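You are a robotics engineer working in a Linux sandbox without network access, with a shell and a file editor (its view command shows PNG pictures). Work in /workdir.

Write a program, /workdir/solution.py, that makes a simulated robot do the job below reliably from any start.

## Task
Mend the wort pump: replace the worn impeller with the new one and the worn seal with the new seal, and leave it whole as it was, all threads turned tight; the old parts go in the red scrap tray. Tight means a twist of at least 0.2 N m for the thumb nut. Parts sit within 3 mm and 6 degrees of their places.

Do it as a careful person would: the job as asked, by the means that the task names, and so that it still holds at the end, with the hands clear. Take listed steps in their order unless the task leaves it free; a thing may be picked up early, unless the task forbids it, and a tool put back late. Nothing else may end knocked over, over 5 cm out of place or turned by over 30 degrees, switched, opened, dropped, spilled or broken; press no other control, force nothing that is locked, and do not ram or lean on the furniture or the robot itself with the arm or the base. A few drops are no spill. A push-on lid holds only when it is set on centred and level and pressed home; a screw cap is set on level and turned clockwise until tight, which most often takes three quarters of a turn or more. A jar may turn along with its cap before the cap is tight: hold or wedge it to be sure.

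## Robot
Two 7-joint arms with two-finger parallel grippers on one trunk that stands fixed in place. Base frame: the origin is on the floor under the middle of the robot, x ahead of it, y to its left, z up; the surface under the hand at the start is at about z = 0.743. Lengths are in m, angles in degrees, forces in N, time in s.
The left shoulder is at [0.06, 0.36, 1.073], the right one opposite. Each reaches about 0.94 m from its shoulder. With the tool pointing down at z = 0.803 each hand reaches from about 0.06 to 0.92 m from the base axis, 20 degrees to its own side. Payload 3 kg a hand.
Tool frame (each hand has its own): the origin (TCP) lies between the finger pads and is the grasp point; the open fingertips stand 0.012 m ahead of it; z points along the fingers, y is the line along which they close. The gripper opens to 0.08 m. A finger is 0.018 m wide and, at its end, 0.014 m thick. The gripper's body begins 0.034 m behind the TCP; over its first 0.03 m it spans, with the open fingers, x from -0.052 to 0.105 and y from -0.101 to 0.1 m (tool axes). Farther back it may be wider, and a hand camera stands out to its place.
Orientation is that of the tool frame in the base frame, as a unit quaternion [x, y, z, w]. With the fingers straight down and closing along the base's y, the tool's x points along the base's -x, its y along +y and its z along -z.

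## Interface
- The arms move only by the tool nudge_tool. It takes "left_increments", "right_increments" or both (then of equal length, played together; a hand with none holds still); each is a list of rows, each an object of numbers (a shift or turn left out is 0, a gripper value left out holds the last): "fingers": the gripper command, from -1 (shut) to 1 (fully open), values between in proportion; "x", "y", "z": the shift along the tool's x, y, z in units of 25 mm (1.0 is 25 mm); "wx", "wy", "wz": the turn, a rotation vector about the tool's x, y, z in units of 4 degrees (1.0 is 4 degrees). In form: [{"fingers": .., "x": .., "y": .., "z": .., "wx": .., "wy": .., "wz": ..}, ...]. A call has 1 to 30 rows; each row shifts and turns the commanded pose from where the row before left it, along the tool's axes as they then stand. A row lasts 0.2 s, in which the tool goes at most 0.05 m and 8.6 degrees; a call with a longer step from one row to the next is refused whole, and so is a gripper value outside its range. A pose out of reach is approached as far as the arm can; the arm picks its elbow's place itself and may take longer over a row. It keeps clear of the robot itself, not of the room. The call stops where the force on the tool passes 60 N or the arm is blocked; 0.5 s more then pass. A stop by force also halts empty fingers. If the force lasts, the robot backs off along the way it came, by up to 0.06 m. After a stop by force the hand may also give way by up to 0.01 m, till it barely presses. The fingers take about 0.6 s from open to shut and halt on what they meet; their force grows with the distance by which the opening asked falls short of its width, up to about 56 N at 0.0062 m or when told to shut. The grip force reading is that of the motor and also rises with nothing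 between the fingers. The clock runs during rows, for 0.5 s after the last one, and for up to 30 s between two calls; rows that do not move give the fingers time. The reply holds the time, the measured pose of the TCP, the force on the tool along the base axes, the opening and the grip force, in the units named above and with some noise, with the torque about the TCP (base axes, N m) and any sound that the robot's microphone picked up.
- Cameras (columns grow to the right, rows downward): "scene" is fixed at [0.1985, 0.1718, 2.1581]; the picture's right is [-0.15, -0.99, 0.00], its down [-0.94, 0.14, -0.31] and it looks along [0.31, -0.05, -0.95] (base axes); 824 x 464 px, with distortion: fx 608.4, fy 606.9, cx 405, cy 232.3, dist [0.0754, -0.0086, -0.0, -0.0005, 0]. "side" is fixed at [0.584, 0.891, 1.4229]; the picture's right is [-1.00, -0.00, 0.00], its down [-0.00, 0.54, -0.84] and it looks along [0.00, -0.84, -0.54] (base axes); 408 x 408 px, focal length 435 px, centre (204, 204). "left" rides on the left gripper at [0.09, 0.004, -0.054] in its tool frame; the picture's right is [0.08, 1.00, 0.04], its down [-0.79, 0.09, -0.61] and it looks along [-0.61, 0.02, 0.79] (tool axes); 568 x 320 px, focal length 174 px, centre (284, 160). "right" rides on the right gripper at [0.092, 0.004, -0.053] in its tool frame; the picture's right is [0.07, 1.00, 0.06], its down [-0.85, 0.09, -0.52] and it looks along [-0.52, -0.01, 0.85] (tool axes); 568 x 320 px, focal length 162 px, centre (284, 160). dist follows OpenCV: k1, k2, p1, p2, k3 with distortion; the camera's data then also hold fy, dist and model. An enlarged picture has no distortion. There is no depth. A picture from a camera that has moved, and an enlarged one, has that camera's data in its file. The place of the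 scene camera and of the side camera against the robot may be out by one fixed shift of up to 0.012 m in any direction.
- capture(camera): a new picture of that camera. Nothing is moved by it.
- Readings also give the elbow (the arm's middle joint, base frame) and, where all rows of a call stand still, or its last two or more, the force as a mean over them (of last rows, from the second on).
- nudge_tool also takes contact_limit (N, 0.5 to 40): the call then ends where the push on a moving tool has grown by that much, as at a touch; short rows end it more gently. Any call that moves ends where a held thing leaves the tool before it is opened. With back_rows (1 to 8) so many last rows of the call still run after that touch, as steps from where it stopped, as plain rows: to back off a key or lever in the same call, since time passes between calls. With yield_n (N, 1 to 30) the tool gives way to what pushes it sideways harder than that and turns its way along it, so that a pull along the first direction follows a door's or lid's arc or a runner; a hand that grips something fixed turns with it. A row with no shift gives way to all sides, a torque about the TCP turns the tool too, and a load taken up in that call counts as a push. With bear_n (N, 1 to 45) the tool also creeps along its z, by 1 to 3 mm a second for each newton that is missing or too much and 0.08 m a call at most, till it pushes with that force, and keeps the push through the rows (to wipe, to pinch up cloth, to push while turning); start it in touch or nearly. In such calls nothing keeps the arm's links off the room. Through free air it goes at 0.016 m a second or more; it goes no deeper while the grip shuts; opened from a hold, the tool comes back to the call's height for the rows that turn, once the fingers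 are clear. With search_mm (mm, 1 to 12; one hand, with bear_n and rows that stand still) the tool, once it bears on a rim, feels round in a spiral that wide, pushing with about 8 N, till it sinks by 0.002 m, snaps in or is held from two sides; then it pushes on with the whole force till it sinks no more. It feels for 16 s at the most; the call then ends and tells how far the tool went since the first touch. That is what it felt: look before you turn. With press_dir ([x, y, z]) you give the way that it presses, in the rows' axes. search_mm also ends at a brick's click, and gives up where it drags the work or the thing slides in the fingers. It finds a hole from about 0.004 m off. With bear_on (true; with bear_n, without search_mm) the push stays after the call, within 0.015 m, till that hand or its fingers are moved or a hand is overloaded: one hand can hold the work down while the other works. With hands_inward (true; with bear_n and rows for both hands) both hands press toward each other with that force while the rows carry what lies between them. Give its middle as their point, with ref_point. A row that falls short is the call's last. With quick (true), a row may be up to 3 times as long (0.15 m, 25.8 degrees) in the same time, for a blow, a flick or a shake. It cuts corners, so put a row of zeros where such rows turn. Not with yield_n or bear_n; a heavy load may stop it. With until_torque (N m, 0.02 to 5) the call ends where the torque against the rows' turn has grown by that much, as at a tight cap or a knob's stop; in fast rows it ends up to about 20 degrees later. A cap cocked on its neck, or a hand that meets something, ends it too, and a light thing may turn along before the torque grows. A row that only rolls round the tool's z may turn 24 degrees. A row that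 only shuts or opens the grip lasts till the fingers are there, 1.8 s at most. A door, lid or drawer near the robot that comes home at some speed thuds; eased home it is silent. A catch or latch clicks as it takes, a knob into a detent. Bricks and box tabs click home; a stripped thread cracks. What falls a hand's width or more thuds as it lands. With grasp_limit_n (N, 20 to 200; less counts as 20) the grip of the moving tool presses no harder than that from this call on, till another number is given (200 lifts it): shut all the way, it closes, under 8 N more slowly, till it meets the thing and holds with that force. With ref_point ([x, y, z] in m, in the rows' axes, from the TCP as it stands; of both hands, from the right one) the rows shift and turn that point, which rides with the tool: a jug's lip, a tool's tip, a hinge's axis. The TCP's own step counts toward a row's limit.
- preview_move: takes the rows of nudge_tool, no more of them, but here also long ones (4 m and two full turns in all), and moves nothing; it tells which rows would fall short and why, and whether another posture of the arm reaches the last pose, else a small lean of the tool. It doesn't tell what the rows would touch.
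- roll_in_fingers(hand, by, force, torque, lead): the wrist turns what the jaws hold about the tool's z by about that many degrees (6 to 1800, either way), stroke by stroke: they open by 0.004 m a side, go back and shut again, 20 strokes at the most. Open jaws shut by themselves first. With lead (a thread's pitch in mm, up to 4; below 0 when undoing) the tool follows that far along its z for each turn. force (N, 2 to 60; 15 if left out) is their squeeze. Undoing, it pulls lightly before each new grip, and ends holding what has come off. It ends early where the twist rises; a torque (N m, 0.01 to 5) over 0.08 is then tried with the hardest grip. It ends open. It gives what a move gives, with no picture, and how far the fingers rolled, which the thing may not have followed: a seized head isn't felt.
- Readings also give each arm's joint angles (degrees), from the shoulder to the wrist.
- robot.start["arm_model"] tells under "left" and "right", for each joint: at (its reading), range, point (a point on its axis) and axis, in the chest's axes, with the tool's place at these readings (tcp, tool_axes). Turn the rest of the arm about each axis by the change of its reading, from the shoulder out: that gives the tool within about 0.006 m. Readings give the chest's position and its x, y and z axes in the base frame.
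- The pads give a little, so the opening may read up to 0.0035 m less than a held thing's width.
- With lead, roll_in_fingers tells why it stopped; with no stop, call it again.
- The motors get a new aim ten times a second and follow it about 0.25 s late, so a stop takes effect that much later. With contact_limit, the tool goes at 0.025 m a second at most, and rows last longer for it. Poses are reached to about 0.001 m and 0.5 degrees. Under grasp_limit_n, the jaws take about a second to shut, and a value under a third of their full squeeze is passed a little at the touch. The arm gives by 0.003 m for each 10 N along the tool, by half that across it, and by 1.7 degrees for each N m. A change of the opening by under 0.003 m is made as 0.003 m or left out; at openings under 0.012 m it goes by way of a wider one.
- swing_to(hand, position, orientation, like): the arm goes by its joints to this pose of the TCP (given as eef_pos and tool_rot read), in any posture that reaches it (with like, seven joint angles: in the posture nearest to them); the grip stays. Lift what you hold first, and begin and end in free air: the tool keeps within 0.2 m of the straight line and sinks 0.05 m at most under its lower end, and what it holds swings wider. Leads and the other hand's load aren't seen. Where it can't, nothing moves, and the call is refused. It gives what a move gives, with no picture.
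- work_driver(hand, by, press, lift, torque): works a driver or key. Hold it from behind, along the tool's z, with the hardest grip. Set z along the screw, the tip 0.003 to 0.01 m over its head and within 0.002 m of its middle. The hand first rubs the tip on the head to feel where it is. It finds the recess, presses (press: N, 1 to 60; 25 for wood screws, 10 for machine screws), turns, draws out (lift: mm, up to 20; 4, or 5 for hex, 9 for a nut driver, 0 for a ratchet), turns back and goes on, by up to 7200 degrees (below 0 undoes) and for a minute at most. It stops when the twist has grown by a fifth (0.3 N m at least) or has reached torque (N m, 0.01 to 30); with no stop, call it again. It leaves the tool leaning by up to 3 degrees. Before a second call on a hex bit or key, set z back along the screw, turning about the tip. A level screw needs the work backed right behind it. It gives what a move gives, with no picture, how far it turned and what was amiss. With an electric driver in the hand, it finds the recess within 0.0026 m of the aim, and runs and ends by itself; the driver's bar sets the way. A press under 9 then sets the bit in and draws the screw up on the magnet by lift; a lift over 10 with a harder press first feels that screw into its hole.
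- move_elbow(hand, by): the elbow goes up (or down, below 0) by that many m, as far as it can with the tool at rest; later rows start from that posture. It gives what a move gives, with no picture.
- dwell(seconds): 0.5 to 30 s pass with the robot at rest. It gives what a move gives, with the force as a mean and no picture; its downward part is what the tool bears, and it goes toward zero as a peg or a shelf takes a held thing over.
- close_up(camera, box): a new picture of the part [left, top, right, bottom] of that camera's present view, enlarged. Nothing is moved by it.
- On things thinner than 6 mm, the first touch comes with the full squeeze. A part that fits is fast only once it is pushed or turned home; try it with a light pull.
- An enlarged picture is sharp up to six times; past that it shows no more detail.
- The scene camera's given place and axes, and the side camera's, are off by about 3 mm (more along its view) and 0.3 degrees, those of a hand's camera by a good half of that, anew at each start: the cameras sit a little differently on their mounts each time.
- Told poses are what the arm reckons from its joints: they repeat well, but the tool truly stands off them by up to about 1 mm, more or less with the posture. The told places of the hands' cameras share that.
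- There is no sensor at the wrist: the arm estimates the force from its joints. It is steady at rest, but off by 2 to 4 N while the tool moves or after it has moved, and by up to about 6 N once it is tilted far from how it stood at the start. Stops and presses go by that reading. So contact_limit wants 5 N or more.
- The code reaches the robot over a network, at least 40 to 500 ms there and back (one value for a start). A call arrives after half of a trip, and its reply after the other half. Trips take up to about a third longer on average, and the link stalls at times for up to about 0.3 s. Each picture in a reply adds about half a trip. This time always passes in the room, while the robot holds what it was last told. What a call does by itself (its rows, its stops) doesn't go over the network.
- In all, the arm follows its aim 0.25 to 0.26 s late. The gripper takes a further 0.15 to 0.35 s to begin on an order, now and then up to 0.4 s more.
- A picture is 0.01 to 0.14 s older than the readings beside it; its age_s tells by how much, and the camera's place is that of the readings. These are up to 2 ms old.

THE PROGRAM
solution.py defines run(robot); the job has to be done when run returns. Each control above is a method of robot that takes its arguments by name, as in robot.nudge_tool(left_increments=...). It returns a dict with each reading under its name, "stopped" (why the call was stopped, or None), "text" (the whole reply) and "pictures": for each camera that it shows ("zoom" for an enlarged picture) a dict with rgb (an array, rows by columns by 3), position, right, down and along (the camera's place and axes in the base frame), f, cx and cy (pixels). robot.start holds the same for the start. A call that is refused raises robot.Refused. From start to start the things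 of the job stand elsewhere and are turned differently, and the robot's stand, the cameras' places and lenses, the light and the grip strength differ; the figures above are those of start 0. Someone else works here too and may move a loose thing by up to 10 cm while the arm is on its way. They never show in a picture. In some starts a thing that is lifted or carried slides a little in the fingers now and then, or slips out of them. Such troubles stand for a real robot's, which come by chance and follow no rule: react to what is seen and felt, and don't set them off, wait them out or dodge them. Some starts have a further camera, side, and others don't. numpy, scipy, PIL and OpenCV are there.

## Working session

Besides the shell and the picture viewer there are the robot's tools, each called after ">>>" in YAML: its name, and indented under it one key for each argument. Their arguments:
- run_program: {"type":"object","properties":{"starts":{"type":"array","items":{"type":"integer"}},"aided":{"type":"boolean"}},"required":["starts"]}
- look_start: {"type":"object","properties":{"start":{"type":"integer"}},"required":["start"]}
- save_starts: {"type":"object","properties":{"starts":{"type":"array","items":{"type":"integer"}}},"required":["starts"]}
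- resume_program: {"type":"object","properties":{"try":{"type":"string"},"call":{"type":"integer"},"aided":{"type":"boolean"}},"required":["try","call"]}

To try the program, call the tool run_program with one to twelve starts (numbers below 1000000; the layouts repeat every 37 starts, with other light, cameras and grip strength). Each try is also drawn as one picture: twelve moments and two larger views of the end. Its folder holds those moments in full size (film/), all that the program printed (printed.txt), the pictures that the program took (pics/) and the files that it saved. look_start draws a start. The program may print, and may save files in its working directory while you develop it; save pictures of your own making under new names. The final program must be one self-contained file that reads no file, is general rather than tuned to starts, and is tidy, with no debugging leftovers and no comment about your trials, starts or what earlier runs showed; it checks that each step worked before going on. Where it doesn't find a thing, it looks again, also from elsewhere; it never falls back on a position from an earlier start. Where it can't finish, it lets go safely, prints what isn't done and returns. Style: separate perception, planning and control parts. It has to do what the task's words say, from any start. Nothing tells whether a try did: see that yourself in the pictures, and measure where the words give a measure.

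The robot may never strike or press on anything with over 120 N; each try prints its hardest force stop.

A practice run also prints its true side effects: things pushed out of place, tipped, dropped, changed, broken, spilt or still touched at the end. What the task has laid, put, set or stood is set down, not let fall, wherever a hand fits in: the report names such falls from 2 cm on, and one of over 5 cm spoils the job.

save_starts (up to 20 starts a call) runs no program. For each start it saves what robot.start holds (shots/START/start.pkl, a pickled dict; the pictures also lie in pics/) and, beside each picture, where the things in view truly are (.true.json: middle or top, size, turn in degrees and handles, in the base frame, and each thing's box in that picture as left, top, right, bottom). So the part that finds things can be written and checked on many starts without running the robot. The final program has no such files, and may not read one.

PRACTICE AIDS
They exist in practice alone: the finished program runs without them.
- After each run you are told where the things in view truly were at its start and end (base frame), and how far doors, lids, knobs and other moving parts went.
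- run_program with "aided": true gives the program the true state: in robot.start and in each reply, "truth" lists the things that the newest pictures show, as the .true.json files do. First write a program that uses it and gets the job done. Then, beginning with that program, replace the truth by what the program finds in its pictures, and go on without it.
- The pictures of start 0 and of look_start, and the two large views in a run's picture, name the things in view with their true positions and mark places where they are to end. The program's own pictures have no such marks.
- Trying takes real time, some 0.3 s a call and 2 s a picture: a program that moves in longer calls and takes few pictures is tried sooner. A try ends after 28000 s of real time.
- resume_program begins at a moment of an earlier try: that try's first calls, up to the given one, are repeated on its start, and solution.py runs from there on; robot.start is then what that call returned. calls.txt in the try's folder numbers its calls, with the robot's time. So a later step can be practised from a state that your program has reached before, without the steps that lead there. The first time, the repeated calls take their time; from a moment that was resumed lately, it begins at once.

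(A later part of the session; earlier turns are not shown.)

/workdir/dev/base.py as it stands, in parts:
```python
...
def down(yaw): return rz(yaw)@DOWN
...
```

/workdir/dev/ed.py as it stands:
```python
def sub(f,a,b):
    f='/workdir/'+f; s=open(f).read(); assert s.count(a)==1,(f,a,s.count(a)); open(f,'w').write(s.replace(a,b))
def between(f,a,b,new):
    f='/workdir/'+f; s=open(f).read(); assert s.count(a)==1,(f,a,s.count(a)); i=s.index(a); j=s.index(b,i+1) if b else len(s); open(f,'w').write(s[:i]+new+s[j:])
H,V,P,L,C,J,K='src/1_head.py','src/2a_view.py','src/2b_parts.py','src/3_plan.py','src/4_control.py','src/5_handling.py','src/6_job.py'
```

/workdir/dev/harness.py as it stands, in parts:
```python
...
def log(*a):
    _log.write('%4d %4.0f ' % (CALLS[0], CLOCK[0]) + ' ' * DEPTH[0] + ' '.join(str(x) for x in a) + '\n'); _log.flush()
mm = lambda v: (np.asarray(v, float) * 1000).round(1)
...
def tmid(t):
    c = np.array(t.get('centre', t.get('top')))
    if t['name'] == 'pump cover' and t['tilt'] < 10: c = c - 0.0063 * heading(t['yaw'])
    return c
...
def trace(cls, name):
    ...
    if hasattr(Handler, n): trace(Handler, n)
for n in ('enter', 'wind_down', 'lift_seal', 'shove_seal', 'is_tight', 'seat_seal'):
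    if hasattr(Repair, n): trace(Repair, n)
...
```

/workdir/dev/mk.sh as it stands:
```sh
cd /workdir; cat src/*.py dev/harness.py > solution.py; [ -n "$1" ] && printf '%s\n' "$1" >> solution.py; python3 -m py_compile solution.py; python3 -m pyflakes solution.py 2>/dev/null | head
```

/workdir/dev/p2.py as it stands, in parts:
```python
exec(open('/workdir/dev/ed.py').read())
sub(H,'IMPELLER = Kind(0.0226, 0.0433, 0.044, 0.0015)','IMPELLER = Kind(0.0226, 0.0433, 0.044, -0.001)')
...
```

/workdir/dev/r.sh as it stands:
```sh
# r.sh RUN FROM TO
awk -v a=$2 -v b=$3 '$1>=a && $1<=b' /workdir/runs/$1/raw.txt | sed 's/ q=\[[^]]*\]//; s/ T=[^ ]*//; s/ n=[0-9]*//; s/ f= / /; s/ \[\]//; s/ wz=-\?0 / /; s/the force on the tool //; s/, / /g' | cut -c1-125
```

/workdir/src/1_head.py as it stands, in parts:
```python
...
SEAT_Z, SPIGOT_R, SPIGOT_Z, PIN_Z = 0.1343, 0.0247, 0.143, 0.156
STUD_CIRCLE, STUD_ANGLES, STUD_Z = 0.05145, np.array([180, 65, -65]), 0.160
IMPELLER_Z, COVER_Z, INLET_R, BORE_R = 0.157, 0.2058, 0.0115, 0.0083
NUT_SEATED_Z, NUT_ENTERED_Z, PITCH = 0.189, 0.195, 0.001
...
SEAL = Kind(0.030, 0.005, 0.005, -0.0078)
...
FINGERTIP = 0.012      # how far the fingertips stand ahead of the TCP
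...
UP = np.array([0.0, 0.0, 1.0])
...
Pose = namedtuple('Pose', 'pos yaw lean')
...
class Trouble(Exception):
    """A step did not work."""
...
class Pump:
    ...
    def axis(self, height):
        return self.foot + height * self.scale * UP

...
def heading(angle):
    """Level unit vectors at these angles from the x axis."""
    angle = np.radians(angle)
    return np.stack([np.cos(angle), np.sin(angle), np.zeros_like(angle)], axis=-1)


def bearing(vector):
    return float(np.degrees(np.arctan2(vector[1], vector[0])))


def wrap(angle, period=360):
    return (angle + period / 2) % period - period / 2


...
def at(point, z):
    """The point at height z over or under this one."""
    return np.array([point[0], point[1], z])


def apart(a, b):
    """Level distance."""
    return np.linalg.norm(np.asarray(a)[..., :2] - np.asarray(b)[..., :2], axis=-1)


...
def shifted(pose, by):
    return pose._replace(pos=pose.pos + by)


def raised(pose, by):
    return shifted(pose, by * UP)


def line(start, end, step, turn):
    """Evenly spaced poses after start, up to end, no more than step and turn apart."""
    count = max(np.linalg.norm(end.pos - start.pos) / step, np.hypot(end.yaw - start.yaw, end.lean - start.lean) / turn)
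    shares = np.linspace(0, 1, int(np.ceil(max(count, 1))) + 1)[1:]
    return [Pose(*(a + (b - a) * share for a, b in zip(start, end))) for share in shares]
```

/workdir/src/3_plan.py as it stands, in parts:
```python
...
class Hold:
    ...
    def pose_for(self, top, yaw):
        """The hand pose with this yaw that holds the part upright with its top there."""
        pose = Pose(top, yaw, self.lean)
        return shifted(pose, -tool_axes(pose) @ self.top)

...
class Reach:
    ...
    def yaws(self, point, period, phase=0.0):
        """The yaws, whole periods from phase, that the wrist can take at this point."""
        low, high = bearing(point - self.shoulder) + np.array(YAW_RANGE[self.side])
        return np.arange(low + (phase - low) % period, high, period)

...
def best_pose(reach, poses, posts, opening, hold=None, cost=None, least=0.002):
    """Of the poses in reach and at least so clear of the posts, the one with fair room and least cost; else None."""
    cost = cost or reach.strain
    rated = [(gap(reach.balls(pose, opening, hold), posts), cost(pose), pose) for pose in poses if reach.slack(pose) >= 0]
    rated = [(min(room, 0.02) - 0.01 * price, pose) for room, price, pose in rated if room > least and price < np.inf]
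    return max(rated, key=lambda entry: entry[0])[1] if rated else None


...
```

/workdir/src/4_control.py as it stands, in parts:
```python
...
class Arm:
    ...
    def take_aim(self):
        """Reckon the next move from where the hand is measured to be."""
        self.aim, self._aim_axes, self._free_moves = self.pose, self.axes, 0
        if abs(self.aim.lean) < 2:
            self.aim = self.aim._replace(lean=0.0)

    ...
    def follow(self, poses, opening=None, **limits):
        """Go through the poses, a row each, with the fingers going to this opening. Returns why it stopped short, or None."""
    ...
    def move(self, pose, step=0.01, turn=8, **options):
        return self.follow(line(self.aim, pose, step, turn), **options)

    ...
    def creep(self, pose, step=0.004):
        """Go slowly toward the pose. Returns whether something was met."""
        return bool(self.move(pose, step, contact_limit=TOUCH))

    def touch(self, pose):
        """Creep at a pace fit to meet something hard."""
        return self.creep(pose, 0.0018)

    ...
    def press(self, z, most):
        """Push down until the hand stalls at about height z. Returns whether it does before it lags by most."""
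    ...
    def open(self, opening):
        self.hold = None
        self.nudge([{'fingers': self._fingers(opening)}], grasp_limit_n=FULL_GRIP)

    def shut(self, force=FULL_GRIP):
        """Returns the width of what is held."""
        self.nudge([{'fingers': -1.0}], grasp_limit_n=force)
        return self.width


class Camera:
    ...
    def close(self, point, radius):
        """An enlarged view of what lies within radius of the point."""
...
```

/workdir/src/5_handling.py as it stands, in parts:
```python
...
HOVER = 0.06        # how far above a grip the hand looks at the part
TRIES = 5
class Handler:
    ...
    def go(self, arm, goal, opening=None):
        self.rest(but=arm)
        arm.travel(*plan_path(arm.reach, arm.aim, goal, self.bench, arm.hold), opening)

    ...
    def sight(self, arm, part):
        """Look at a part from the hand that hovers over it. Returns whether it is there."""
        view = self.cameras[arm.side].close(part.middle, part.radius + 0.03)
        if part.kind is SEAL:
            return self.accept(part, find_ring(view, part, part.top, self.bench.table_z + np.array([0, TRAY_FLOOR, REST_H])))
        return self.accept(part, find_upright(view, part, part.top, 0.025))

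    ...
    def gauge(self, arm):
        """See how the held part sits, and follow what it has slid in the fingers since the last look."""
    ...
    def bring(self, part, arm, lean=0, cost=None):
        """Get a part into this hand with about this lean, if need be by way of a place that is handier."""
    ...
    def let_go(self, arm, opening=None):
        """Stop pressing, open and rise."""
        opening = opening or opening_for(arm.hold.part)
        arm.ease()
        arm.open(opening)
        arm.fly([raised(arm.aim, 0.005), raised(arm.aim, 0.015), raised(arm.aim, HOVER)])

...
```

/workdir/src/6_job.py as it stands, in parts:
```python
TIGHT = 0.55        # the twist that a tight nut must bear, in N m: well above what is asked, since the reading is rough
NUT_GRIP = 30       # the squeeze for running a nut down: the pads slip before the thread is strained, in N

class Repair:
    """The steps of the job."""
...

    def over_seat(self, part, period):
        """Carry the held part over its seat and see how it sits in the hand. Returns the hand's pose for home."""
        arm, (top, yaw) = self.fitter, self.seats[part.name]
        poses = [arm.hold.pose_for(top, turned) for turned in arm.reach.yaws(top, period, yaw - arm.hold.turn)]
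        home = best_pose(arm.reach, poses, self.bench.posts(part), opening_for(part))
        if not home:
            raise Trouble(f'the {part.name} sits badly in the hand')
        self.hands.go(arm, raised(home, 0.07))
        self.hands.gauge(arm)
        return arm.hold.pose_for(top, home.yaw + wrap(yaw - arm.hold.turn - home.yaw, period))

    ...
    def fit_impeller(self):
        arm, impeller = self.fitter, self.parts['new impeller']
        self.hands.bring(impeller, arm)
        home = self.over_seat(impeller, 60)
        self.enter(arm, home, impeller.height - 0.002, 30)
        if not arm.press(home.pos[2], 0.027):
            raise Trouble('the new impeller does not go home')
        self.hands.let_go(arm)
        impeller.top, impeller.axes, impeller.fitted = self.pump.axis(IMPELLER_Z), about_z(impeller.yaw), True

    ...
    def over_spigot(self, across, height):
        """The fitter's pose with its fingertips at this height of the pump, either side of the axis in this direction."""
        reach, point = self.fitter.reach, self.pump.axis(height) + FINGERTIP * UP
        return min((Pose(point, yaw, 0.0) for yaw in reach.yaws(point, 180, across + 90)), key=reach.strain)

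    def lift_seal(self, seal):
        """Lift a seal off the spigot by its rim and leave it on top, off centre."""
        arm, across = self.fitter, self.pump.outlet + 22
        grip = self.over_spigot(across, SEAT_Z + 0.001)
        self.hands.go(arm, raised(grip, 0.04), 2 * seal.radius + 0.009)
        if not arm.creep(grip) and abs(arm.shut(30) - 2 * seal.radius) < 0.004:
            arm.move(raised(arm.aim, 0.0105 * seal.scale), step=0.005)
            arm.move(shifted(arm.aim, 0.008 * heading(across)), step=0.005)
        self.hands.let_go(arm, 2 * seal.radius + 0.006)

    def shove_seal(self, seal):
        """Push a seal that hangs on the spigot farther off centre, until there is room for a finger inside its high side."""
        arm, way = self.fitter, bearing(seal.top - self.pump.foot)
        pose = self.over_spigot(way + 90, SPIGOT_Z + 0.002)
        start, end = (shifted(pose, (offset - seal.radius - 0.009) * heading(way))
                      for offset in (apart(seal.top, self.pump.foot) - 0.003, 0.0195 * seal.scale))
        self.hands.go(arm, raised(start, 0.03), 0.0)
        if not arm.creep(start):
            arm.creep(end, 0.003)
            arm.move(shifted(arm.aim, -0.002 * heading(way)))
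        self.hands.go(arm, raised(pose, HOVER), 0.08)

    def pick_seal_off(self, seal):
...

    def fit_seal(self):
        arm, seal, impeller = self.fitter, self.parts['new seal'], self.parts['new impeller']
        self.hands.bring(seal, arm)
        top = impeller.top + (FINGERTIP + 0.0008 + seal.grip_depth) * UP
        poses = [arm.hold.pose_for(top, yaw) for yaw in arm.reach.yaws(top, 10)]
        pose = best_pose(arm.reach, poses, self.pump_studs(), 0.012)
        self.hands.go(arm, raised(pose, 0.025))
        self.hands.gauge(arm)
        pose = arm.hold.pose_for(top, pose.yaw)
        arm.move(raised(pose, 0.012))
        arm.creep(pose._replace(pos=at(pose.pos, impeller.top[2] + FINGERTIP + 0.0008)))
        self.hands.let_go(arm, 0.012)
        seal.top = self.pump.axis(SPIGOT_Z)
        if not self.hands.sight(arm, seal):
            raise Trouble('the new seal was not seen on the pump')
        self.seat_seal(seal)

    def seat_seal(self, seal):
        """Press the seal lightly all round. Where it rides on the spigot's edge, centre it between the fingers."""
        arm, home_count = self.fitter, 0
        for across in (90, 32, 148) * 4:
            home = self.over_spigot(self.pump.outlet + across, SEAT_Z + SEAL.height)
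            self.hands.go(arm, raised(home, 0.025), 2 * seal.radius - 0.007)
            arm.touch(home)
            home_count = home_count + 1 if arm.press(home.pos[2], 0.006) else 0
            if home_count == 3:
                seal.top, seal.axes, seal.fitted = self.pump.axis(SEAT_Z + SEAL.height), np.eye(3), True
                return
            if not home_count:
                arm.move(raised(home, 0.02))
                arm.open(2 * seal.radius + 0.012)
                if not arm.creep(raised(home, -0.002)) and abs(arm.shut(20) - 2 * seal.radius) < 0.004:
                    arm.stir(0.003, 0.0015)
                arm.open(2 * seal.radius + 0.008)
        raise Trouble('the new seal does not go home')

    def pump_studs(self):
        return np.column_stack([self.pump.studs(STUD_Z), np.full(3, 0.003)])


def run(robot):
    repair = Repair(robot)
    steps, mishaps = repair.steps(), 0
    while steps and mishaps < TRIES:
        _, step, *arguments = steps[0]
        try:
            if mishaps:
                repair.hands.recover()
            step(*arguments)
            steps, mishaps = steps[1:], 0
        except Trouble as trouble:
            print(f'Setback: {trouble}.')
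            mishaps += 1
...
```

```bash
cd /workdir && cp -r src dev/src_044 && grep -rhi "squash\|squeez" runs/*/report.txt runs/*/printed.txt runs/*/log.txt 2>/dev/null | sort | uniq -c | sort -rn | head; ls runs/040_start23 | head -30; cat > dev/p3.py <<'EOF'
exec(open('/workdir/dev/ed.py').read())
between(K,'    def seat_seal(self, seal):','    def pump_studs','''    def seat_seal(self, seal):
        arm = self.fitter
        for _ in range(2 * TRIES):
            self.hands.go(arm, Pose(self.pump.axis(SPIGOT_Z) + (HOVER + FINGERTIP) * UP, arm.aim.yaw, 0.0), 0.08)
            if not self.hands.sight(arm, seal):
                raise Trouble('the new seal was not seen on the pump')
            if seal.tilt < 4 and self.seal_is_home(seal):
                seal.top, seal.axes, seal.fitted = self.pump.axis(SEAT_Z + SEAL.height), np.eye(3), True
                return
            self.right_seal(seal)
        raise Trouble('the new seal does not go home')

    def right_seal(self, seal):
        """A seal that rides on the spigot's edge drops over it when a finger holds its low side to the spigot and lifts that."""
        arm, low = self.fitter, bearing(seal.axes[:, 2])
        way = low + min(wrap(self.pump.outlet + BETWEEN_STUDS - low, 180), key=abs)
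        pose = self.over_spigot(way, SEAT_Z + 0.001)
        self.hands.go(arm, raised(pose, 0.03), 2 * seal.radius + 0.012)
        if not arm.creep(pose):
            pressed = shifted(pose, -0.0085 * heading(way))
            corners = [pose, pressed, raised(pressed, 0.0055), raised(pose, 0.0055)]
            arm.follow([step for start, end in zip(corners, corners[1:]) for step in line(start, end, 0.001, 8) + [end]])

    def seal_is_home(self, seal):
        """Press the seal lightly all round. Returns whether it lies as low as it should."""
        arm = self.fitter
        for across in (32, 148):
            home = self.over_spigot(self.pump.outlet + across, SEAT_Z + SEAL.height)
            self.hands.go(arm, raised(home, 0.025), 2 * seal.radius - 0.007)
            arm.touch(home)
            if not arm.press(home.pos[2], 0.006):
                return False
        return True

''')
sub(H,"IMPELLER_Z, COVER_Z,","BETWEEN_STUDS = np.array([22, 32, 43, 90, 137, 148, 158])      # from the outlet: where the open fingers clear the studs\nIMPELLER_Z, COVER_Z,")
EOF
python3 dev/p3.py
cat > dev/x1.py <<'EOF'
RESUME=('040_start23',371,'fit the new seal'); UNTIL='fit the new seal'
for n in ('right_seal','seal_is_home'): trace(Repair,n)
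def x(self):
    arm,seal=self.fitter,self.parts['new seal']; arm.take_aim(); foot=self.pump.foot.copy()
    def tr(tag):
        self.hands.cameras[arm.side].close(self.pump.axis(SPIGOT_Z),0.045); t=TRUTH['new seal'][0]
        log(tag, mm(tmid(t)-self.pump.axis(SEAT_Z+0.0025)), t['tilt'])
    for i,err in enumerate(((0,0,0),(1.2,0,0),(0,1.2,0),(-1,-1,0),(-1,1.2,0),(1.2,-1,0),(0,-1.5,0),(-1.5,0,0))):
        self.pump.foot=foot+np.array(err)/1000; seal.top=self.pump.axis(SPIGOT_Z)
        try: self.seat_seal(seal)
        except Trouble as t: log('TROUBLE',t)
        self.pump.foot=foot; tr('done')
        low=self.over_spigot(self.pump.outlet+90,SEAT_Z); self.hands.go(arm,raised(low,0.03),2*seal.radius+0.008); arm.creep(low); arm.shut(20); arm.move(raised(low,0.011+0.004*(i%2)),step=0.005)
        arm.move(shifted(arm.aim,0.002*heading(i*70.0))); arm.open(2*seal.radius+0.008); tr('reset')
Repair.fit_seal=x
EOF
sh dev/mk.sh "$(cat dev/x1.py)"
```

```text
calls.txt
film
film.png
log.txt
pics
printed.txt
raw.txt
rec.pkl
solution.py
state_0.pkl
state_152.pkl
state_203.pkl
state_223.pkl
state_284.pkl
state_29.pkl
state_346.pkl
state_371.pkl
state_434.pkl
state_462.pkl
state_488.pkl
state_514.pkl
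state_540.pkl
state_87.pkl
```

>>> resume_program:
  try: "040_start23"
  call: 389
  aided: true

```text
start 23: the program ran to its end; ended at 1802 s after 480 calls; force stops 0; side effects: the hand isn't clear of pump seal; picture: runs/045_start23/film.png
truly, at the start (base frame, m): new impeller middle [0.706, 0.177, 0.77], turned 100.0 degrees; new seal middle [0.694, 0.303, 0.767], turned -31.0 degrees; pump cover middle [0.72, 0.054, 0.908], turned -92.0 degrees; thumb nut middle [0.762, 0.038, 0.904], turned -92.0 degrees; thumb nut middle [0.722, 0.107, 0.905], turned -60.0 degrees; thumb nut middle [0.677, 0.041, 0.905], turned 74.0 degrees; scrap tray top [0.699, -0.213, 0.753], turned -82.0 degrees; red scrap tray middle [0.699, -0.213, 0.764], turned -82.0 degrees; seal rest middle [0.694, 0.304, 0.757], turned -115.0 degrees
truly, at the end (base frame, m): new impeller middle [0.72, 0.06, 0.874], turned 149.0 degrees; new seal middle [0.72, 0.06, 0.88], turned -59.0 degrees; pump cover middle [0.485, 0.3, 0.78], turned -91.0 degrees; thumb nut middle [0.575, -0.069, 0.769], turned 88.0 degrees; thumb nut middle [0.531, 0.02, 0.769], turned -164.0 degrees; thumb nut middle [0.56, 0.169, 0.769], turned 58.0 degrees; worn impeller middle [0.71, -0.219, 0.773], turned -141.0 degrees; worn seal middle [0.655, -0.22, 0.756], turned -93.0 degrees; scrap tray top [0.699, -0.213, 0.753], turned -82.0 degrees; seal rest middle [0.694, 0.304, 0.757], turned -115.0 degrees; leaflet middle [1.013, -0.042, 0.89], turned -103.0 degrees; red scrap tray middle [0.699, -0.213, 0.764], turned -82.0 degrees
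The pump is mended.
```

```bash
cd /workdir && grep -v "right_seal" runs/045_start23/log.txt | cut -c1-150 | head -120
```

```text
 371    0 ===== fit the new seal
 373  753  sight True l y-70 l0 w79.9 new seal [0.723 0.06  0.883] tilt 3/3 ERR [-0.4 -0.4 -0.3] mv [2.2 0.2 3.8] sup 0.77
 377  763  seal_is_home False  new seal [0.723 0.06  0.883] tilt 3/3 ERR [-0.4 -0.4 -0.3]  
 384  780  sight True l y-45 l0 w79.9 new seal [0.72  0.056 0.882] tilt 8/9 ERR [ 0.3 -0.6  0.5] mv [-2.5 -3.6 -0.2] sup 0.78
 390  794  sight True l y-24 l0 w79.9 new seal [0.722 0.059 0.881] tilt 7/7 ERR [-0.2 -0.5  0.5] mv [ 1.9  3.5 -1. ] sup 0.78
 396  809  sight True l y-92 l0 w79.9 new seal [0.72  0.059 0.88 ] tilt 3/3 ERR [-0.2 -0.1  0.3] mv [-2.3 -0.5 -1.1] sup 0.76
 405  830  seal_is_home True  new seal [0.72  0.059 0.88 ] tilt 3/0 ERR [-0.2 -0.1  5.3]  
 405  830 seat_seal   new seal [0.721 0.059 0.875] tilt 0/0 ERR [0.5 0.4 0.5]  
 406  830 done [-0.5 -0.4 -0.5] 0
 414  843 reset [1.5 0.6 5.5] 12
 417  846  sight True l y-92 l0 w79.7 new seal [0.722 0.06  0.881] tilt 13/12 ERR [ 0.2 -0.4  0.2] mv [1.  0.3 2.3] sup 0.78
 423  860  sight True l y-92 l0 w79.7 new seal [0.72  0.059 0.881] tilt 9/8 ERR [ 0.1 -0.8  0.6] mv [-2.5 -0.2 -0.6] sup 0.74
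 429  875  sight True l y-34 l0 w79.7 new seal [0.72  0.059 0.878] tilt 2/3 ERR [ 0.4 -0.1  0.2] mv [ 0.2 -0.8 -2.3] sup 0.75
 439  900  seal_is_home False  new seal [0.72  0.059 0.878] tilt 2/0 ERR [-0.6 -0.1  3.2]  
 446  913  sight True l y-24 l0 w79.7 new seal [0.721 0.059 0.877] tilt 4/5 ERR [ 0.8 -0.9  0.2] mv [ 0.4  0.4 -1.1] sup 0.63
 452  927  sight True l y-24 l0 w79.7 new seal [0.72  0.059 0.876] tilt 2/1 ERR [ 0.3 -0.4  0.1] mv [-0.6 -0.6 -1.1] sup 0.54
 456  939  seal_is_home False  new seal [0.72  0.059 0.876] tilt 2/1 ERR [ 0.3 -0.4  0.1]  
 463  955  sight True l y-45 l0 w79.7 new seal [0.72  0.059 0.877] tilt 5/5 ERR [ 0.5 -0.9  0.1] mv [0.4 0.7 0.9] sup 0.63
 469  969  sight True l y-34 l0 w79.7 new seal [0.72  0.059 0.876] tilt 2/2 ERR [ 0.3 -0.1 -0. ] mv [-0.3 -0.5 -1.1] sup 0.57
 472  979  seal_is_home False  new seal [0.72  0.059 0.876] tilt 2/2 ERR [ 0.3 -0.1 -0. ]  
 479  996  sight True l y-24 l0 w79.7 new seal [0.721 0.059 0.877] tilt 4/4 ERR [ 0.6 -1.  -0.2] mv [0.4 0.3 0.8] sup 0.63
 488 1019  seal_is_home True  new seal [0.721 0.059 0.877] tilt 4/0 ERR [-0.4 -0.   1.8]  
 488 1019 seat_seal   new seal [0.722 0.059 0.875] tilt 0/0 ERR [0.7 0.4 0.5]  
 489 1019 done [ 0.5 -0.4 -0.5] 0
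 497 1032 reset [1.5 1.6 6.5] 15
 500 1035  sight True l y-92 l0 w79.7 new seal [0.721 0.06  0.882] tilt 15/15 ERR [-0.6 -0.7  0.2] mv [1.3 0.2 3.2] sup 0.84
 506 1050  sight True l y-34 l0 w79.7 new seal [0.72  0.059 0.879] tilt 3/3 ERR [ 0.5 -0.2  0. ] mv [-1.2 -2.  -3.1] sup 0.76
 510 1062  seal_is_home False  new seal [0.72  0.059 0.879] tilt 3/1 ERR [ 0.5 -0.2  1. ]  
 517 1077  sight True l y-92 l0 w79.7 new seal [0.72  0.059 0.879] tilt 6/6 ERR [-0.1 -0.  -0.1] mv [-0.9  0.2 -0.2] sup 0.68
 523 1091  sight True l y-92 l0 w79.7 new seal [0.721 0.059 0.88 ] tilt 4/4 ERR [-0.5  0.1  1.1] mv [0.8 0.2 1.2] sup 0.73
 532 1112  seal_is_home True  new seal [0.721 0.059 0.88 ] tilt 4/0 ERR [0.5 0.1 5.1]  
 532 1112 seat_seal   new seal [0.721 0.061 0.875] tilt 0/0 ERR [0.5 1.6 0.5]  
 533 1112 done [-0.5 -0.4 -0.5] 0
 541 1124 reset [-1.5  1.6  5.5] 13
 544 1128  sight True l y-92 l0 w79.7 new seal [0.719 0.061 0.881] tilt 13/13 ERR [-0.2 -0.4 -0.3] mv [-1.   2.6  1.8] sup 0.80
 550 1142  sight True l y-139 l0 w79.7 new seal [0.72  0.059 0.88 ] tilt 8/9 ERR [-0.2 -0.1 -0.5] mv [ 1.1 -1.9 -1.2] sup 0.76
 556 1156  sight True l y-139 l0 w79.7 new seal [0.72  0.059 0.879] tilt 1/1 ERR [-1.  -0.1 -0.1] mv [ 0.5 -0.3 -0.6] sup 0.76
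 567 1179  seal_is_home True  new seal [0.72  0.059 0.879] tilt 1/0 ERR [-1.  -0.1  3.9]  
 567 1179 seat_seal   new seal [0.72  0.058 0.875] tilt 0/0 ERR [-1.5 -0.6  0.5]  
 568 1179 done [ 0.5 -0.4 -0.5] 0
 576 1191 reset [-1.5 -0.4  4.5] 12
 579 1195  sight True l y-92 l0 w79.7 new seal [0.719 0.059 0.88 ] tilt 11/12 ERR [-0.  -0.3  0.1] mv [-0.9 -2.2  1.2] sup 0.76
 585 1209  sight True l y-45 l0 w79.7 new seal [0.72  0.059 0.88 ] tilt 8/8 ERR [ 0.5 -1.  -0.2] mv [ 1.6  0.7 -0.3] sup 0.67
 591 1224  sight True l y-92 l0 w79.7 new seal [0.721 0.059 0.88 ] tilt 6/6 ERR [-0.4 -0.1  0.4] mv [0.4 0.  0.6] sup 0.74
 597 1240  sight True l y-24 l0 w79.7 new seal [0.721 0.059 0.878] tilt 6/6 ERR [ 0.6 -0.3 -0.3] mv [-0.2 -0.7 -2.7] sup 0.68
 603 1253  sight True l y-34 l0 w79.7 new seal [0.721 0.059 0.878] tilt 0/1 ERR [-0.4 -0.8  0.1] mv [0.2 0.7 0.4] sup 0.72
 613 1277  seal_is_home True  new seal [0.721 0.059 0.878] tilt 0/0 ERR [-0.4  0.2  3.1]  
 613 1277 seat_seal   new seal [0.72  0.061 0.875] tilt 0/0 ERR [-1.5  1.6  0.5]  
 614 1277 done [ 0.5 -0.4 -0.5] 0
 622 1290 reset [ 0.5 -0.4  5.5] 8
 625 1293  sight True l y-92 l0 w79.7 new seal [0.721 0.058 0.881] tilt 8/8 ERR [-0.3 -0.6 -0. ] mv [-0.9 -0.3  2.1] sup 0.77
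 631 1308  sight True l y-139 l0 w79.7 new seal [0.72  0.059 0.88 ] tilt 1/0 ERR [-0.1 -0.1 -0.1] mv [-0.9  0.8 -1.1] sup 0.77
 635 1316  seal_is_home False  new seal [0.72  0.059 0.88 ] tilt 1/0 ERR [-1.1 -0.1  0.9]  
 642 1332  sight True l y-45 l0 w79.7 new seal [0.72  0.059 0.88 ] tilt 9/9 ERR [ 0.1 -0.3 -0.4] mv [-0.1 -0.5 -0.3] sup 0.70
 648 1346  sight True l y-34 l0 w79.7 new seal [0.721 0.059 0.878] tilt 1/1 ERR [-0.1 -0.8  0.2] mv [ 1.   0.8 -1.4] sup 0.76
 652 1358  seal_is_home False  new seal [0.721 0.059 0.878] tilt 1/1 ERR [-0.1 -0.8  0.2]  
 659 1371  sight True l y-150 l0 w79.7 new seal [0.72  0.059 0.878] tilt 1/1 ERR [-0.  -0.6  0.3] mv [-0.9  0.2  0.1] sup 0.71
 663 1380  seal_is_home False  new seal [0.72  0.059 0.878] tilt 1/1 ERR [-0.  -0.6  0.3]  
 670 1395  sight True l y-92 l0 w79.7 new seal [0.72  0.059 0.879] tilt 1/2 ERR [-0.1  0.1  0.6] mv [-0.1 -0.3  0.2] sup 0.74
 673 1403  seal_is_home False  new seal [0.72  0.059 0.879] tilt 1/1 ERR [-0.1  0.1  0.6]  
 680 1421  sight True l y20 l0 w79.7 new seal [0.721 0.059 0.878] tilt 1/1 ERR [0.8 0.4 0.5] mv [ 0.8  0.3 -0.1] sup 0.73
 684 1434  seal_is_home False  new seal [0.721 0.059 0.878] tilt 1/1 ERR [0.8 0.4 0.5]  
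 691 1451  sight True l y-24 l0 w79.7 new seal [0.721 0.059 0.878] tilt 1/1 ERR [ 0.6 -0.8  0.1] mv [-0.2 -0.2 -0.3] sup 0.76
 694 1461  seal_is_home False  new seal [0.721 0.059 0.878] tilt 1/1 ERR [ 0.6 -0.8  0.1]  
 701 1475  sight True l y-139 l0 w79.7 new seal [0.72  0.059 0.878] tilt 1/1 ERR [-0.1 -0.6 -0.1] mv [-0.7  0.3 -0.2] sup 0.66
 704 1483  seal_is_home False  new seal [0.72  0.059 0.878] tilt 1/1 ERR [-0.1 -0.6 -0.1]  
 711 1498  sight True l y-92 l0 w79.7 new seal [0.72  0.059 0.878] tilt 1/1 ERR [ 0.1 -0.9  0.2] mv [ 0.2 -0.3  0.3] sup 0.74
 715 1508  seal_is_home False  new seal [0.72  0.059 0.878] tilt 1/1 ERR [ 0.1 -0.9  0.2]  
 719 1520 TROUBLE the new seal does not go home
 720 1520 done [-0.5 -0.4  2.5] 1
 728 1531 reset [ 0.5 -1.4  6.5] 11
 731 1535  sight True l y-92 l0 w79.9 new seal [0.721 0.058 0.882] tilt 10/11 ERR [ 0.2 -0.4 -0.3] mv [ 0.9 -0.6  2.8] sup 0.78
 737 1549  sight True l y-139 l0 w79.9 new seal [0.72  0.059 0.88 ] tilt 4/4 ERR [-0.3 -0.8 -0.6] mv [-1.9  1.8 -1.2] sup 0.77
 740 1557  seal_is_home False  new seal [0.72  0.059 0.88 ] tilt 4/1 ERR [-0.3  0.2  1.4]  
 747 1573  sight True l y-45 l0 w79.9 new seal [0.721 0.059 0.879] tilt 2/2 ERR [-0.3 -1.  -0.2] mv [ 1.2 -0.  -1.7] sup 0.74
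 751 1584  seal_is_home False  new seal [0.721 0.059 0.879] tilt 2/3 ERR [-0.3 -1.   0.8]  
 758 1601  sight True l y-34 l0 w79.9 new seal [0.72  0.059 0.88 ] tilt 5/6 ERR [ 0.1 -0.4 -0.4] mv [-0.7 -0.6  0.9] sup 0.76
 764 1615  sight True l y-34 l0 w79.9 new seal [0.721 0.059 0.879] tilt 2/2 ERR [-0.1 -0.7 -0.5] mv [ 0.9  0.8 -1.1] sup 0.76
 767 1625  seal_is_home False  new seal [0.721 0.059 0.879] tilt 2/3 ERR [-0.1 -0.7  0.5]  
 774 1640  sight True l y-92 l0 w79.9 new seal [0.72  0.059 0.878] tilt 4/5 ERR [ 0.  -0.3  0.2] mv [-1.1 -0.6 -0.3] sup 0.75
 780 1653  sight True l y-92 l0 w79.9 new seal [0.72  0.059 0.878] tilt 2/3 ERR [-0.6 -0.4 -0.1] mv [ 0.6 -0.1 -0.3] sup 0.76
 783 1662  seal_is_home False  new seal [0.72  0.059 0.878] tilt 2/2 ERR [-0.6 -0.4 -0.1]  
 790 1676  sight True l y-139 l0 w79.9 new seal [0.719 0.059 0.877] tilt 0/1 ERR [-0.7 -1.   0.1] mv [-1.2  0.5 -0.8] sup 0.67
 794 1685  seal_is_home False  new seal [0.719 0.059 0.877] tilt 0/1 ERR [-0.7 -1.   0.1]  
 801 1698  sight True l y-139 l0 w79.9 new seal [0.72  0.059 0.878] tilt 5/6 ERR [-0.2 -0.2 -0.1] mv [ 0.6 -0.3  0.7] sup 0.68
 807 1713  sight True l y-139 l0 w79.9 new seal [0.72  0.059 0.877] tilt 1/2 ERR [-0.3 -0.9  0. ] mv [-0.2  0.4 -0.8] sup 0.74
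 811 1722  seal_is_home False  new seal [0.72  0.059 0.877] tilt 1/2 ERR [-0.3 -0.9  0. ]  
 815 1736 TROUBLE the new seal does not go home
 816 1736 done [-0.5  0.6  1.5] 2
 824 1748 reset [0.5 1.6 5.5] 13
 827 1751  sight True l y-92 l0 w79.7 new seal [0.721 0.061 0.881] tilt 14/13 ERR [ 0.4 -0.5 -0.3] mv [2.7 1.6 1.8] sup 0.82
 833 1766  sight True l y-34 l0 w79.7 new seal [0.72  0.059 0.88 ] tilt 3/3 ERR [ 0.2 -0.3  0.5] mv [-1.6 -2.2 -1.2] sup 0.75
 842 1789  seal_is_home True  new seal [0.72  0.059 0.88 ] tilt 3/0 ERR [ 0.2 -0.3  4.5]  
 842 1789 seat_seal   new seal [0.719 0.059 0.875] tilt 0/0 ERR [-1.   0.4  0.5]  
 843 1789 done [-0.5 -0.4 -0.5] 0
 851 1801 reset [-0.5  0.6  4.5] 11
```

```bash
cd /workdir && sh dev/r.sh 045_start23 395 406 | cut -c1-190; echo; sh dev/r.sh 045_start23 428 440 | cut -c1-190; echo; sh dev/r.sh 045_start23 640 676 | cut -c1-190
```

```text
395 l dz=-0.1 f=1.0 p=[0.7211 0.0596 0.9526] F=[0.9 -0.2 -1.0] w=0.0799 
397 l dz=38.3 wz=58 f=0.201 p=[0.7208 0.0597 0.9144] F=[0.9 -1.4 -0.3] w=0.0478 
398 l dz=25.0 [7] p=[0.7212 0.0591 0.8927] F=[0.0 -1.2 5.5] w=0.0478 
399 l dz=3.0 p=[0.7216 0.0592 0.8902] F=[-0.5 -1.6 6.5] w=0.0478 
400 l dz=3.0 p=[0.7214 0.0594 0.8897] F=[0.8 -1.0 9.4] w=0.0478 
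401 l dz=-41.0 p=[0.7208 0.0594 0.9238] F=[0.7 0.1 0.6] w=0.0478 
402 l dz=9.0 wz=-116 f=0.201 p=[0.7209 0.0595 0.9164] F=[0.8 -0.9 -0.8] w=0.0478 
403 l dz=25.8 [7] p=[0.7209 0.0588 0.8905] F=[1.0 -1.8 -0.3] w=0.0478 
404 l dz=3.0 p=[0.7207 0.0589 0.8895] F=[-0.1 -1.2 2.5] w=0.0478 
405 l dz=3.0 p=[0.7207 0.0589 0.8894] F=[-2.0 -0.3 7.6] w=0.0478 

428 l dz=-0.0 f=1.0 p=[0.7219 0.0595 0.9522] F=[2.2 0.1 -0.2] w=0.0797 
430 l dz=38.3 wz=116 f=0.201 p=[0.7217 0.0593 0.9145] F=[0.7 0.1 0.7] w=0.0475 
431 l dz=25.0 [7] p=[0.7218 0.0597 0.8925] F=[-1.7 -0.4 5.4] w=0.0475 
432 l dz=3.0 p=[0.7223 0.0595 0.8905] F=[-2.8 -0.1 7.9] w=0.0475 
433 l dz=3.0 p=[0.7221 0.0596 0.8897] F=[-4.0 1.5 11.7] w=0.0478 
434 l dz=3.0 p=[0.7221 0.0596 0.8896] F=[-6.3 2.9 16.4] w=0.0478 
435 l dz=-44.0 p=[0.7215 0.0592 0.924] F=[1.7 -1.2 -0.7] w=0.0475 
436 l dz=9.2 wz=-116 f=0.201 p=[0.722 0.0592 0.9158] F=[1.2 -0.5 -0.8] w=0.0475 
437 l dz=25.5 [7] p=[0.722 0.0596 0.8932] F=[1.4 0.2 0.3] w=0.0475 : changed by as much as was asked; the 
438 l dz=3.4 p=[0.722 0.0596 0.8931] F=[-0.3 1.1 5.0] w=0.0475 
439 l dz=3.0 p=[0.722 0.0597 0.893] F=[-2.4 2.2 10.0] w=0.0475 
440 l dz=-39.3 p=[0.7216 0.0599 0.9247] F=[1.0 0.7 -1.3] w=0.0475 

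640 l dz=-61.6 p=[0.7217 0.059 0.9526] F=[1.5 -0.5 -0.4] w=0.0667 
641 l dz=-0.2 f=1.0 p=[0.7217 0.0588 0.9527] F=[1.6 -1.0 -0.3] w=0.0797 
643 l dz=37.0 wz=-11 f=0.676 p=[0.7213 0.059 0.9161] F=[-0.2 -2.3 1.4] w=0.0667 
644 l dz=30.0 [7] p=[0.7218 0.0587 0.8851] F=[1.3 -1.6 0.7] w=0.0667 
645 l dz=-5.5 p=[0.7219 0.0585 0.8911] F=[1.8 -0.2 0.7] w=0.0667 
646 l dz=-61.6 p=[0.7217 0.0586 0.9521] F=[1.1 -1.6 -0.9] w=0.0667 
647 l dz=-0.2 f=1.0 p=[0.7216 0.0585 0.9531] F=[0.5 -1.9 -0.1] w=0.0797 
649 l dz=38.4 wz=116 f=0.201 p=[0.7212 0.0585 0.9138] F=[0.4 -0.6 0.2] w=0.0475 
650 l dz=24.9 [7] p=[0.7219 0.0588 0.8932] F=[1.1 -0.3 0.9] w=0.0475 : changed by as much as was asked; the 
651 l dz=3.4 p=[0.722 0.0587 0.8932] F=[-0.1 -0.1 5.5] w=0.0478 
652 l dz=3.0 p=[0.722 0.0586 0.8931] F=[-1.4 0.5 10.4] w=0.0478 
653 l dz=-29.3 p=[0.7212 0.0587 0.9147] F=[2.0 -1.4 -1.6] w=0.0475 
654 l dz=-1.4 f=0.676 p=[0.7218 0.0585 0.9167] F=[-0.3 0.1 -0.4] w=0.0667 
655 l dz=30.3 [7] p=[0.7222 0.0581 0.8869] F=[2.0 -2.3 -0.9] w=0.0667 
656 l dz=-5.5 p=[0.7225 0.058 0.8926] F=[0.7 -1.0 -1.4] w=0.0667 
657 l dz=-61.6 p=[0.7227 0.0589 0.9536] F=[1.5 -1.7 -0.3] w=0.0667 
658 l dz=0.1 f=1.0 p=[0.7222 0.0577 0.9537] F=[1.0 -2.1 -1.1] w=0.0797 
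660 l dz=38.5 f=0.201 p=[0.7217 0.0587 0.9153] F=[2.9 -1.7 -1.6] w=0.0475 
661 l dz=25.1 [7] p=[0.7218 0.0581 0.8933] F=[0.6 -1.5 0.0] w=0.0475 : changed by as much as was asked; the 
662 l dz=3.5 p=[0.722 0.058 0.8933] F=[-0.6 -0.9 6.2] w=0.0478 
663 l dz=3.0 p=[0.7221 0.0579 0.8932] F=[-1.6 -0.2 10.1] w=0.0478 
664 l dz=-39.3 p=[0.7216 0.0589 0.926] F=[0.7 -0.2 -0.7] w=0.0475 
665 l dz=9.9 wz=-58 f=0.676 p=[0.722 0.0582 0.916] F=[0.7 -0.7 -0.8] w=0.0667 
666 l dz=30.0 [7] p=[0.7223 0.058 0.8861] F=[1.3 -1.6 0.0] w=0.0667 
667 l dz=-5.5 p=[0.7217 0.0579 0.892] F=[0.4 -0.8 -1.2] w=0.0667 
668 l dz=-61.6 p=[0.7217 0.058 0.9531] F=[2.2 0.3 -2.7] w=0.0667 
669 l dz=-0.0 f=1.0 p=[0.7219 0.0581 0.9533] F=[1.6 -0.4 -1.2] w=0.0797 
671 l dz=38.4 wz=58 f=0.201 p=[0.7219 0.0582 0.9144] F=[1.0 -0.3 0.8] w=0.0475 
672 l dz=24.9 [7] p=[0.7222 0.0577 0.8931] F=[0.4 -1.3 4.6] w=0.0478 
673 l dz=3.0 p=[0.7222 0.0576 0.8931] F=[-0.9 -0.6 9.6] w=0.0478 
674 l dz=-39.3 p=[0.7224 0.0588 0.9258] F=[2.1 -1.1 -0.4] w=0.0475 
675 l dz=9.7 wz=-170 f=0.676 p=[0.7224 0.0583 0.9167] F=[1.4 0.0 0.5] w=0.0667 
676 l dz=30.3 [7] p=[0.722 0.0582 0.8853] F=[0.3 -1.1 0.4] w=0.0667 
```

```bash
cd /workdir && cat > dev/p4.py <<'EOF'
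exec(open('/workdir/dev/ed.py').read())
between(K,'    def fit_seal(self):','    def pump_studs','''    def fit_seal(self):
        seal, lag = self.parts['new seal'], 0.0
        if not seal.fitted:
            self.lay_seal(seal)
        for _ in range(3 * TRIES):
            self.look_at_seal(seal)
            if seal.tilt > 4 or apart(seal.top, self.pump.foot) > 0.003:
                self.right_seal(seal)
                lag = 0.0
                continue
            lag = min(lag + 0.007, FIRM)
            if all(self.press_home(self.over_spigot(self.pump.outlet + across, SEAT_Z + SEAL.height),
                                   2 * seal.radius - seal.grip_width, lag) for across in (32, 148)):
                seal.top, seal.axes = self.pump.axis(SEAT_Z + SEAL.height), np.eye(3)
                return
        raise Trouble('the new seal does not go home')

    def lay_seal(self, seal):
        """Lower the seal round the impeller as far as the finger inside it can go, and let it slide down."""
        arm, impeller = self.fitter, self.parts['new impeller']
        self.hands.bring(seal, arm)
        top = impeller.top + (FINGERTIP + 0.0008 + seal.grip_depth) * UP
        poses = [arm.hold.pose_for(top, yaw) for yaw in arm.reach.yaws(top, 10)]
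        pose = best_pose(arm.reach, poses, self.pump_studs(), 0.012)
        self.hands.go(arm, raised(pose, 0.025))
        self.hands.gauge(arm)
        pose = arm.hold.pose_for(top, pose.yaw)
        arm.move(raised(pose, 0.012))
        arm.creep(pose._replace(pos=at(pose.pos, impeller.top[2] + FINGERTIP + 0.0008)))
        self.hands.let_go(arm, 0.012)
        seal.top, seal.fitted = self.pump.axis(SPIGOT_Z), True

    def right_seal(self, seal):
        """A seal that rides on the spigot's edge slips over it when a finger holds its low side to the spigot and lifts."""
        arm, offset = self.fitter, at(seal.top - self.pump.foot, 0)
        low = bearing(offset + 0.03 * seal.axes[:, 2])
        way = low + min(wrap(self.pump.outlet + BETWEEN_STUDS - low, 180), key=abs)
        centred = self.over_spigot(way, SEAT_Z + 0.001)
        start, pressed = shifted(centred, offset), shifted(centred, -0.0085 * heading(way))
        self.hands.go(arm, raised(start, 0.035), 2 * seal.radius + 0.012)
        if not arm.creep(start):
            corners = [start, pressed, raised(pressed, 0.0055), raised(centred, 0.0055)]
            arm.follow([pose for a, b in zip(corners, corners[1:]) for pose in line(a, b, 0.001, 8) + [b]])

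''')
sub(K,'''            if not self.hands.sight(arm, seal):
                raise Trouble(f'the {seal.name} was not seen')
        raise''','''            self.look_at_seal(seal)
        raise''')
sub(K,'''    def lift_seal(self''','''    def look_at_seal(self, seal):
        """See how a seal lies on the pump, from another side if need be."""
        arm = self.fitter
        above = self.pump.axis(SPIGOT_Z) + (HOVER + FINGERTIP) * UP
        for yaw in sorted(arm.reach.yaws(above, 90, arm.aim.yaw), key=lambda yaw: abs(yaw - arm.aim.yaw)):
            self.hands.go(arm, Pose(above, yaw, 0.0), 0.08)
            if self.hands.sight(arm, seal):
                return
        seal.fitted, seal.lost = False, True
        raise Trouble(f'the {seal.name} was not seen on the pump')

    def lift_seal(self''')
sub(K,'''            arm.move(shifted(arm.aim, -0.002 * heading(way)))
        self.hands.go(arm, raised(pose, HOVER), 0.08)
''','''            arm.move(shifted(arm.aim, -0.002 * heading(way)))
''')
sub(K,'''    def over_seat(self''','''    def press_home(self, home, opening, lag):
        """Press with the fingertips until the hand lags by so much at most. Returns whether it stalls at the home pose."""
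        arm = self.fitter
        self.hands.go(arm, raised(home, 0.03), opening)
        arm.touch(home)
        stalled = arm.press(home.pos[2], lag)
        arm.move(raised(home, 0.03))
        return stalled

    def over_seat(self''')
sub(K,"NUT_GRIP = 30 ","FIRM = 0.027        # how far the hand lags behind its aim in a firm push\nNUT_GRIP = 30 ")
sub(K,"arm.press(home.pos[2], 0.027)","arm.press(home.pos[2], FIRM)")
EOF
python3 dev/p4.py
sed -i "s/'is_tight', 'seat_seal'/'is_tight', 'right_seal', 'press_home'/" dev/harness.py
cat > dev/x1.py <<'EOF'
RESUME=('040_start23',371,'fit the new seal'); UNTIL='fit the new seal'
_fs=Repair.fit_seal
def x(self):
    arm,seal=self.fitter,self.parts['new seal']; arm.take_aim(); foot=self.pump.foot.copy()
    def tr(tag):
        self.hands.cameras[arm.side].close(self.pump.axis(SPIGOT_Z),0.045); t=TRUTH['new seal'][0]
        log(tag, mm(tmid(t)-self.pump.axis(SEAT_Z+0.0025)), t['tilt'])
    for i,err in enumerate(((1.2,-1,0),(1.2,0,0),(0,-1.5,0),(-1,1.2,0),(0,0,0),(0,0,0),(0,0,0),(0,0,0))):
        self.pump.foot=foot+np.array(err)/1000; seal.top=self.pump.axis(SPIGOT_Z); seal.fitted=True
        try: _fs(self)
        except Trouble as t: log('TROUBLE',t)
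        self.pump.foot=foot; tr('done')
        low=self.over_spigot(self.pump.outlet+90,SEAT_Z); self.hands.go(arm,raised(low,0.03),2*seal.radius+0.008); arm.creep(low); arm.shut(20); arm.move(raised(low,0.011+0.004*(i%2) if i<3 else 0.025),step=0.005)
        arm.move(shifted(arm.aim,(0.002 if i<3 else 0.001*(i+1))*heading(i*70.0))); arm.open(2*seal.radius+0.008); tr('reset')
Repair.fit_seal=x
EOF
sh dev/mk.sh "$(cat dev/x1.py)"
```

```text
(no output)
```

>>> resume_program:
  try: "040_start23"
  call: 389
  aided: true

```text
start 23: the program ran to its end; ended at 1741 s after 546 calls; force stops 1, the hardest at 60 N; side effects: the hand isn't clear of pump seal; picture: runs/046_start23/film.png
truly, at the start (base frame, m): new impeller middle [0.706, 0.177, 0.77], turned 100.0 degrees; new seal middle [0.694, 0.303, 0.767], turned -31.0 degrees; pump cover middle [0.72, 0.054, 0.908], turned -92.0 degrees; thumb nut middle [0.762, 0.038, 0.904], turned -92.0 degrees; thumb nut middle [0.722, 0.107, 0.905], turned -60.0 degrees; thumb nut middle [0.677, 0.041, 0.905], turned 74.0 degrees; scrap tray top [0.699, -0.213, 0.753], turned -82.0 degrees; red scrap tray middle [0.699, -0.213, 0.764], turned -82.0 degrees; seal rest middle [0.694, 0.304, 0.757], turned -115.0 degrees
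truly, at the end (base frame, m): new impeller middle [0.72, 0.06, 0.874], turned 143.0 degrees; new seal middle [0.744, 0.079, 0.885], turned -136.0 degrees; pump cover middle [0.485, 0.3, 0.78], turned -91.0 degrees; thumb nut middle [0.575, -0.069, 0.769], turned 88.0 degrees; thumb nut middle [0.531, 0.02, 0.769], turned -164.0 degrees; thumb nut middle [0.56, 0.169, 0.769], turned 58.0 degrees; worn impeller middle [0.71, -0.219, 0.773], turned -141.0 degrees; worn seal middle [0.655, -0.22, 0.756], turned -93.0 degrees; scrap tray top [0.699, -0.213, 0.753], turned -82.0 degrees; seal rest middle [0.694, 0.304, 0.757], turned -115.0 degrees; leaflet middle [1.013, -0.042, 0.89], turned -103.0 degrees; red scrap tray middle [0.699, -0.213, 0.764], turned -82.0 degrees
The pump is mended.
```

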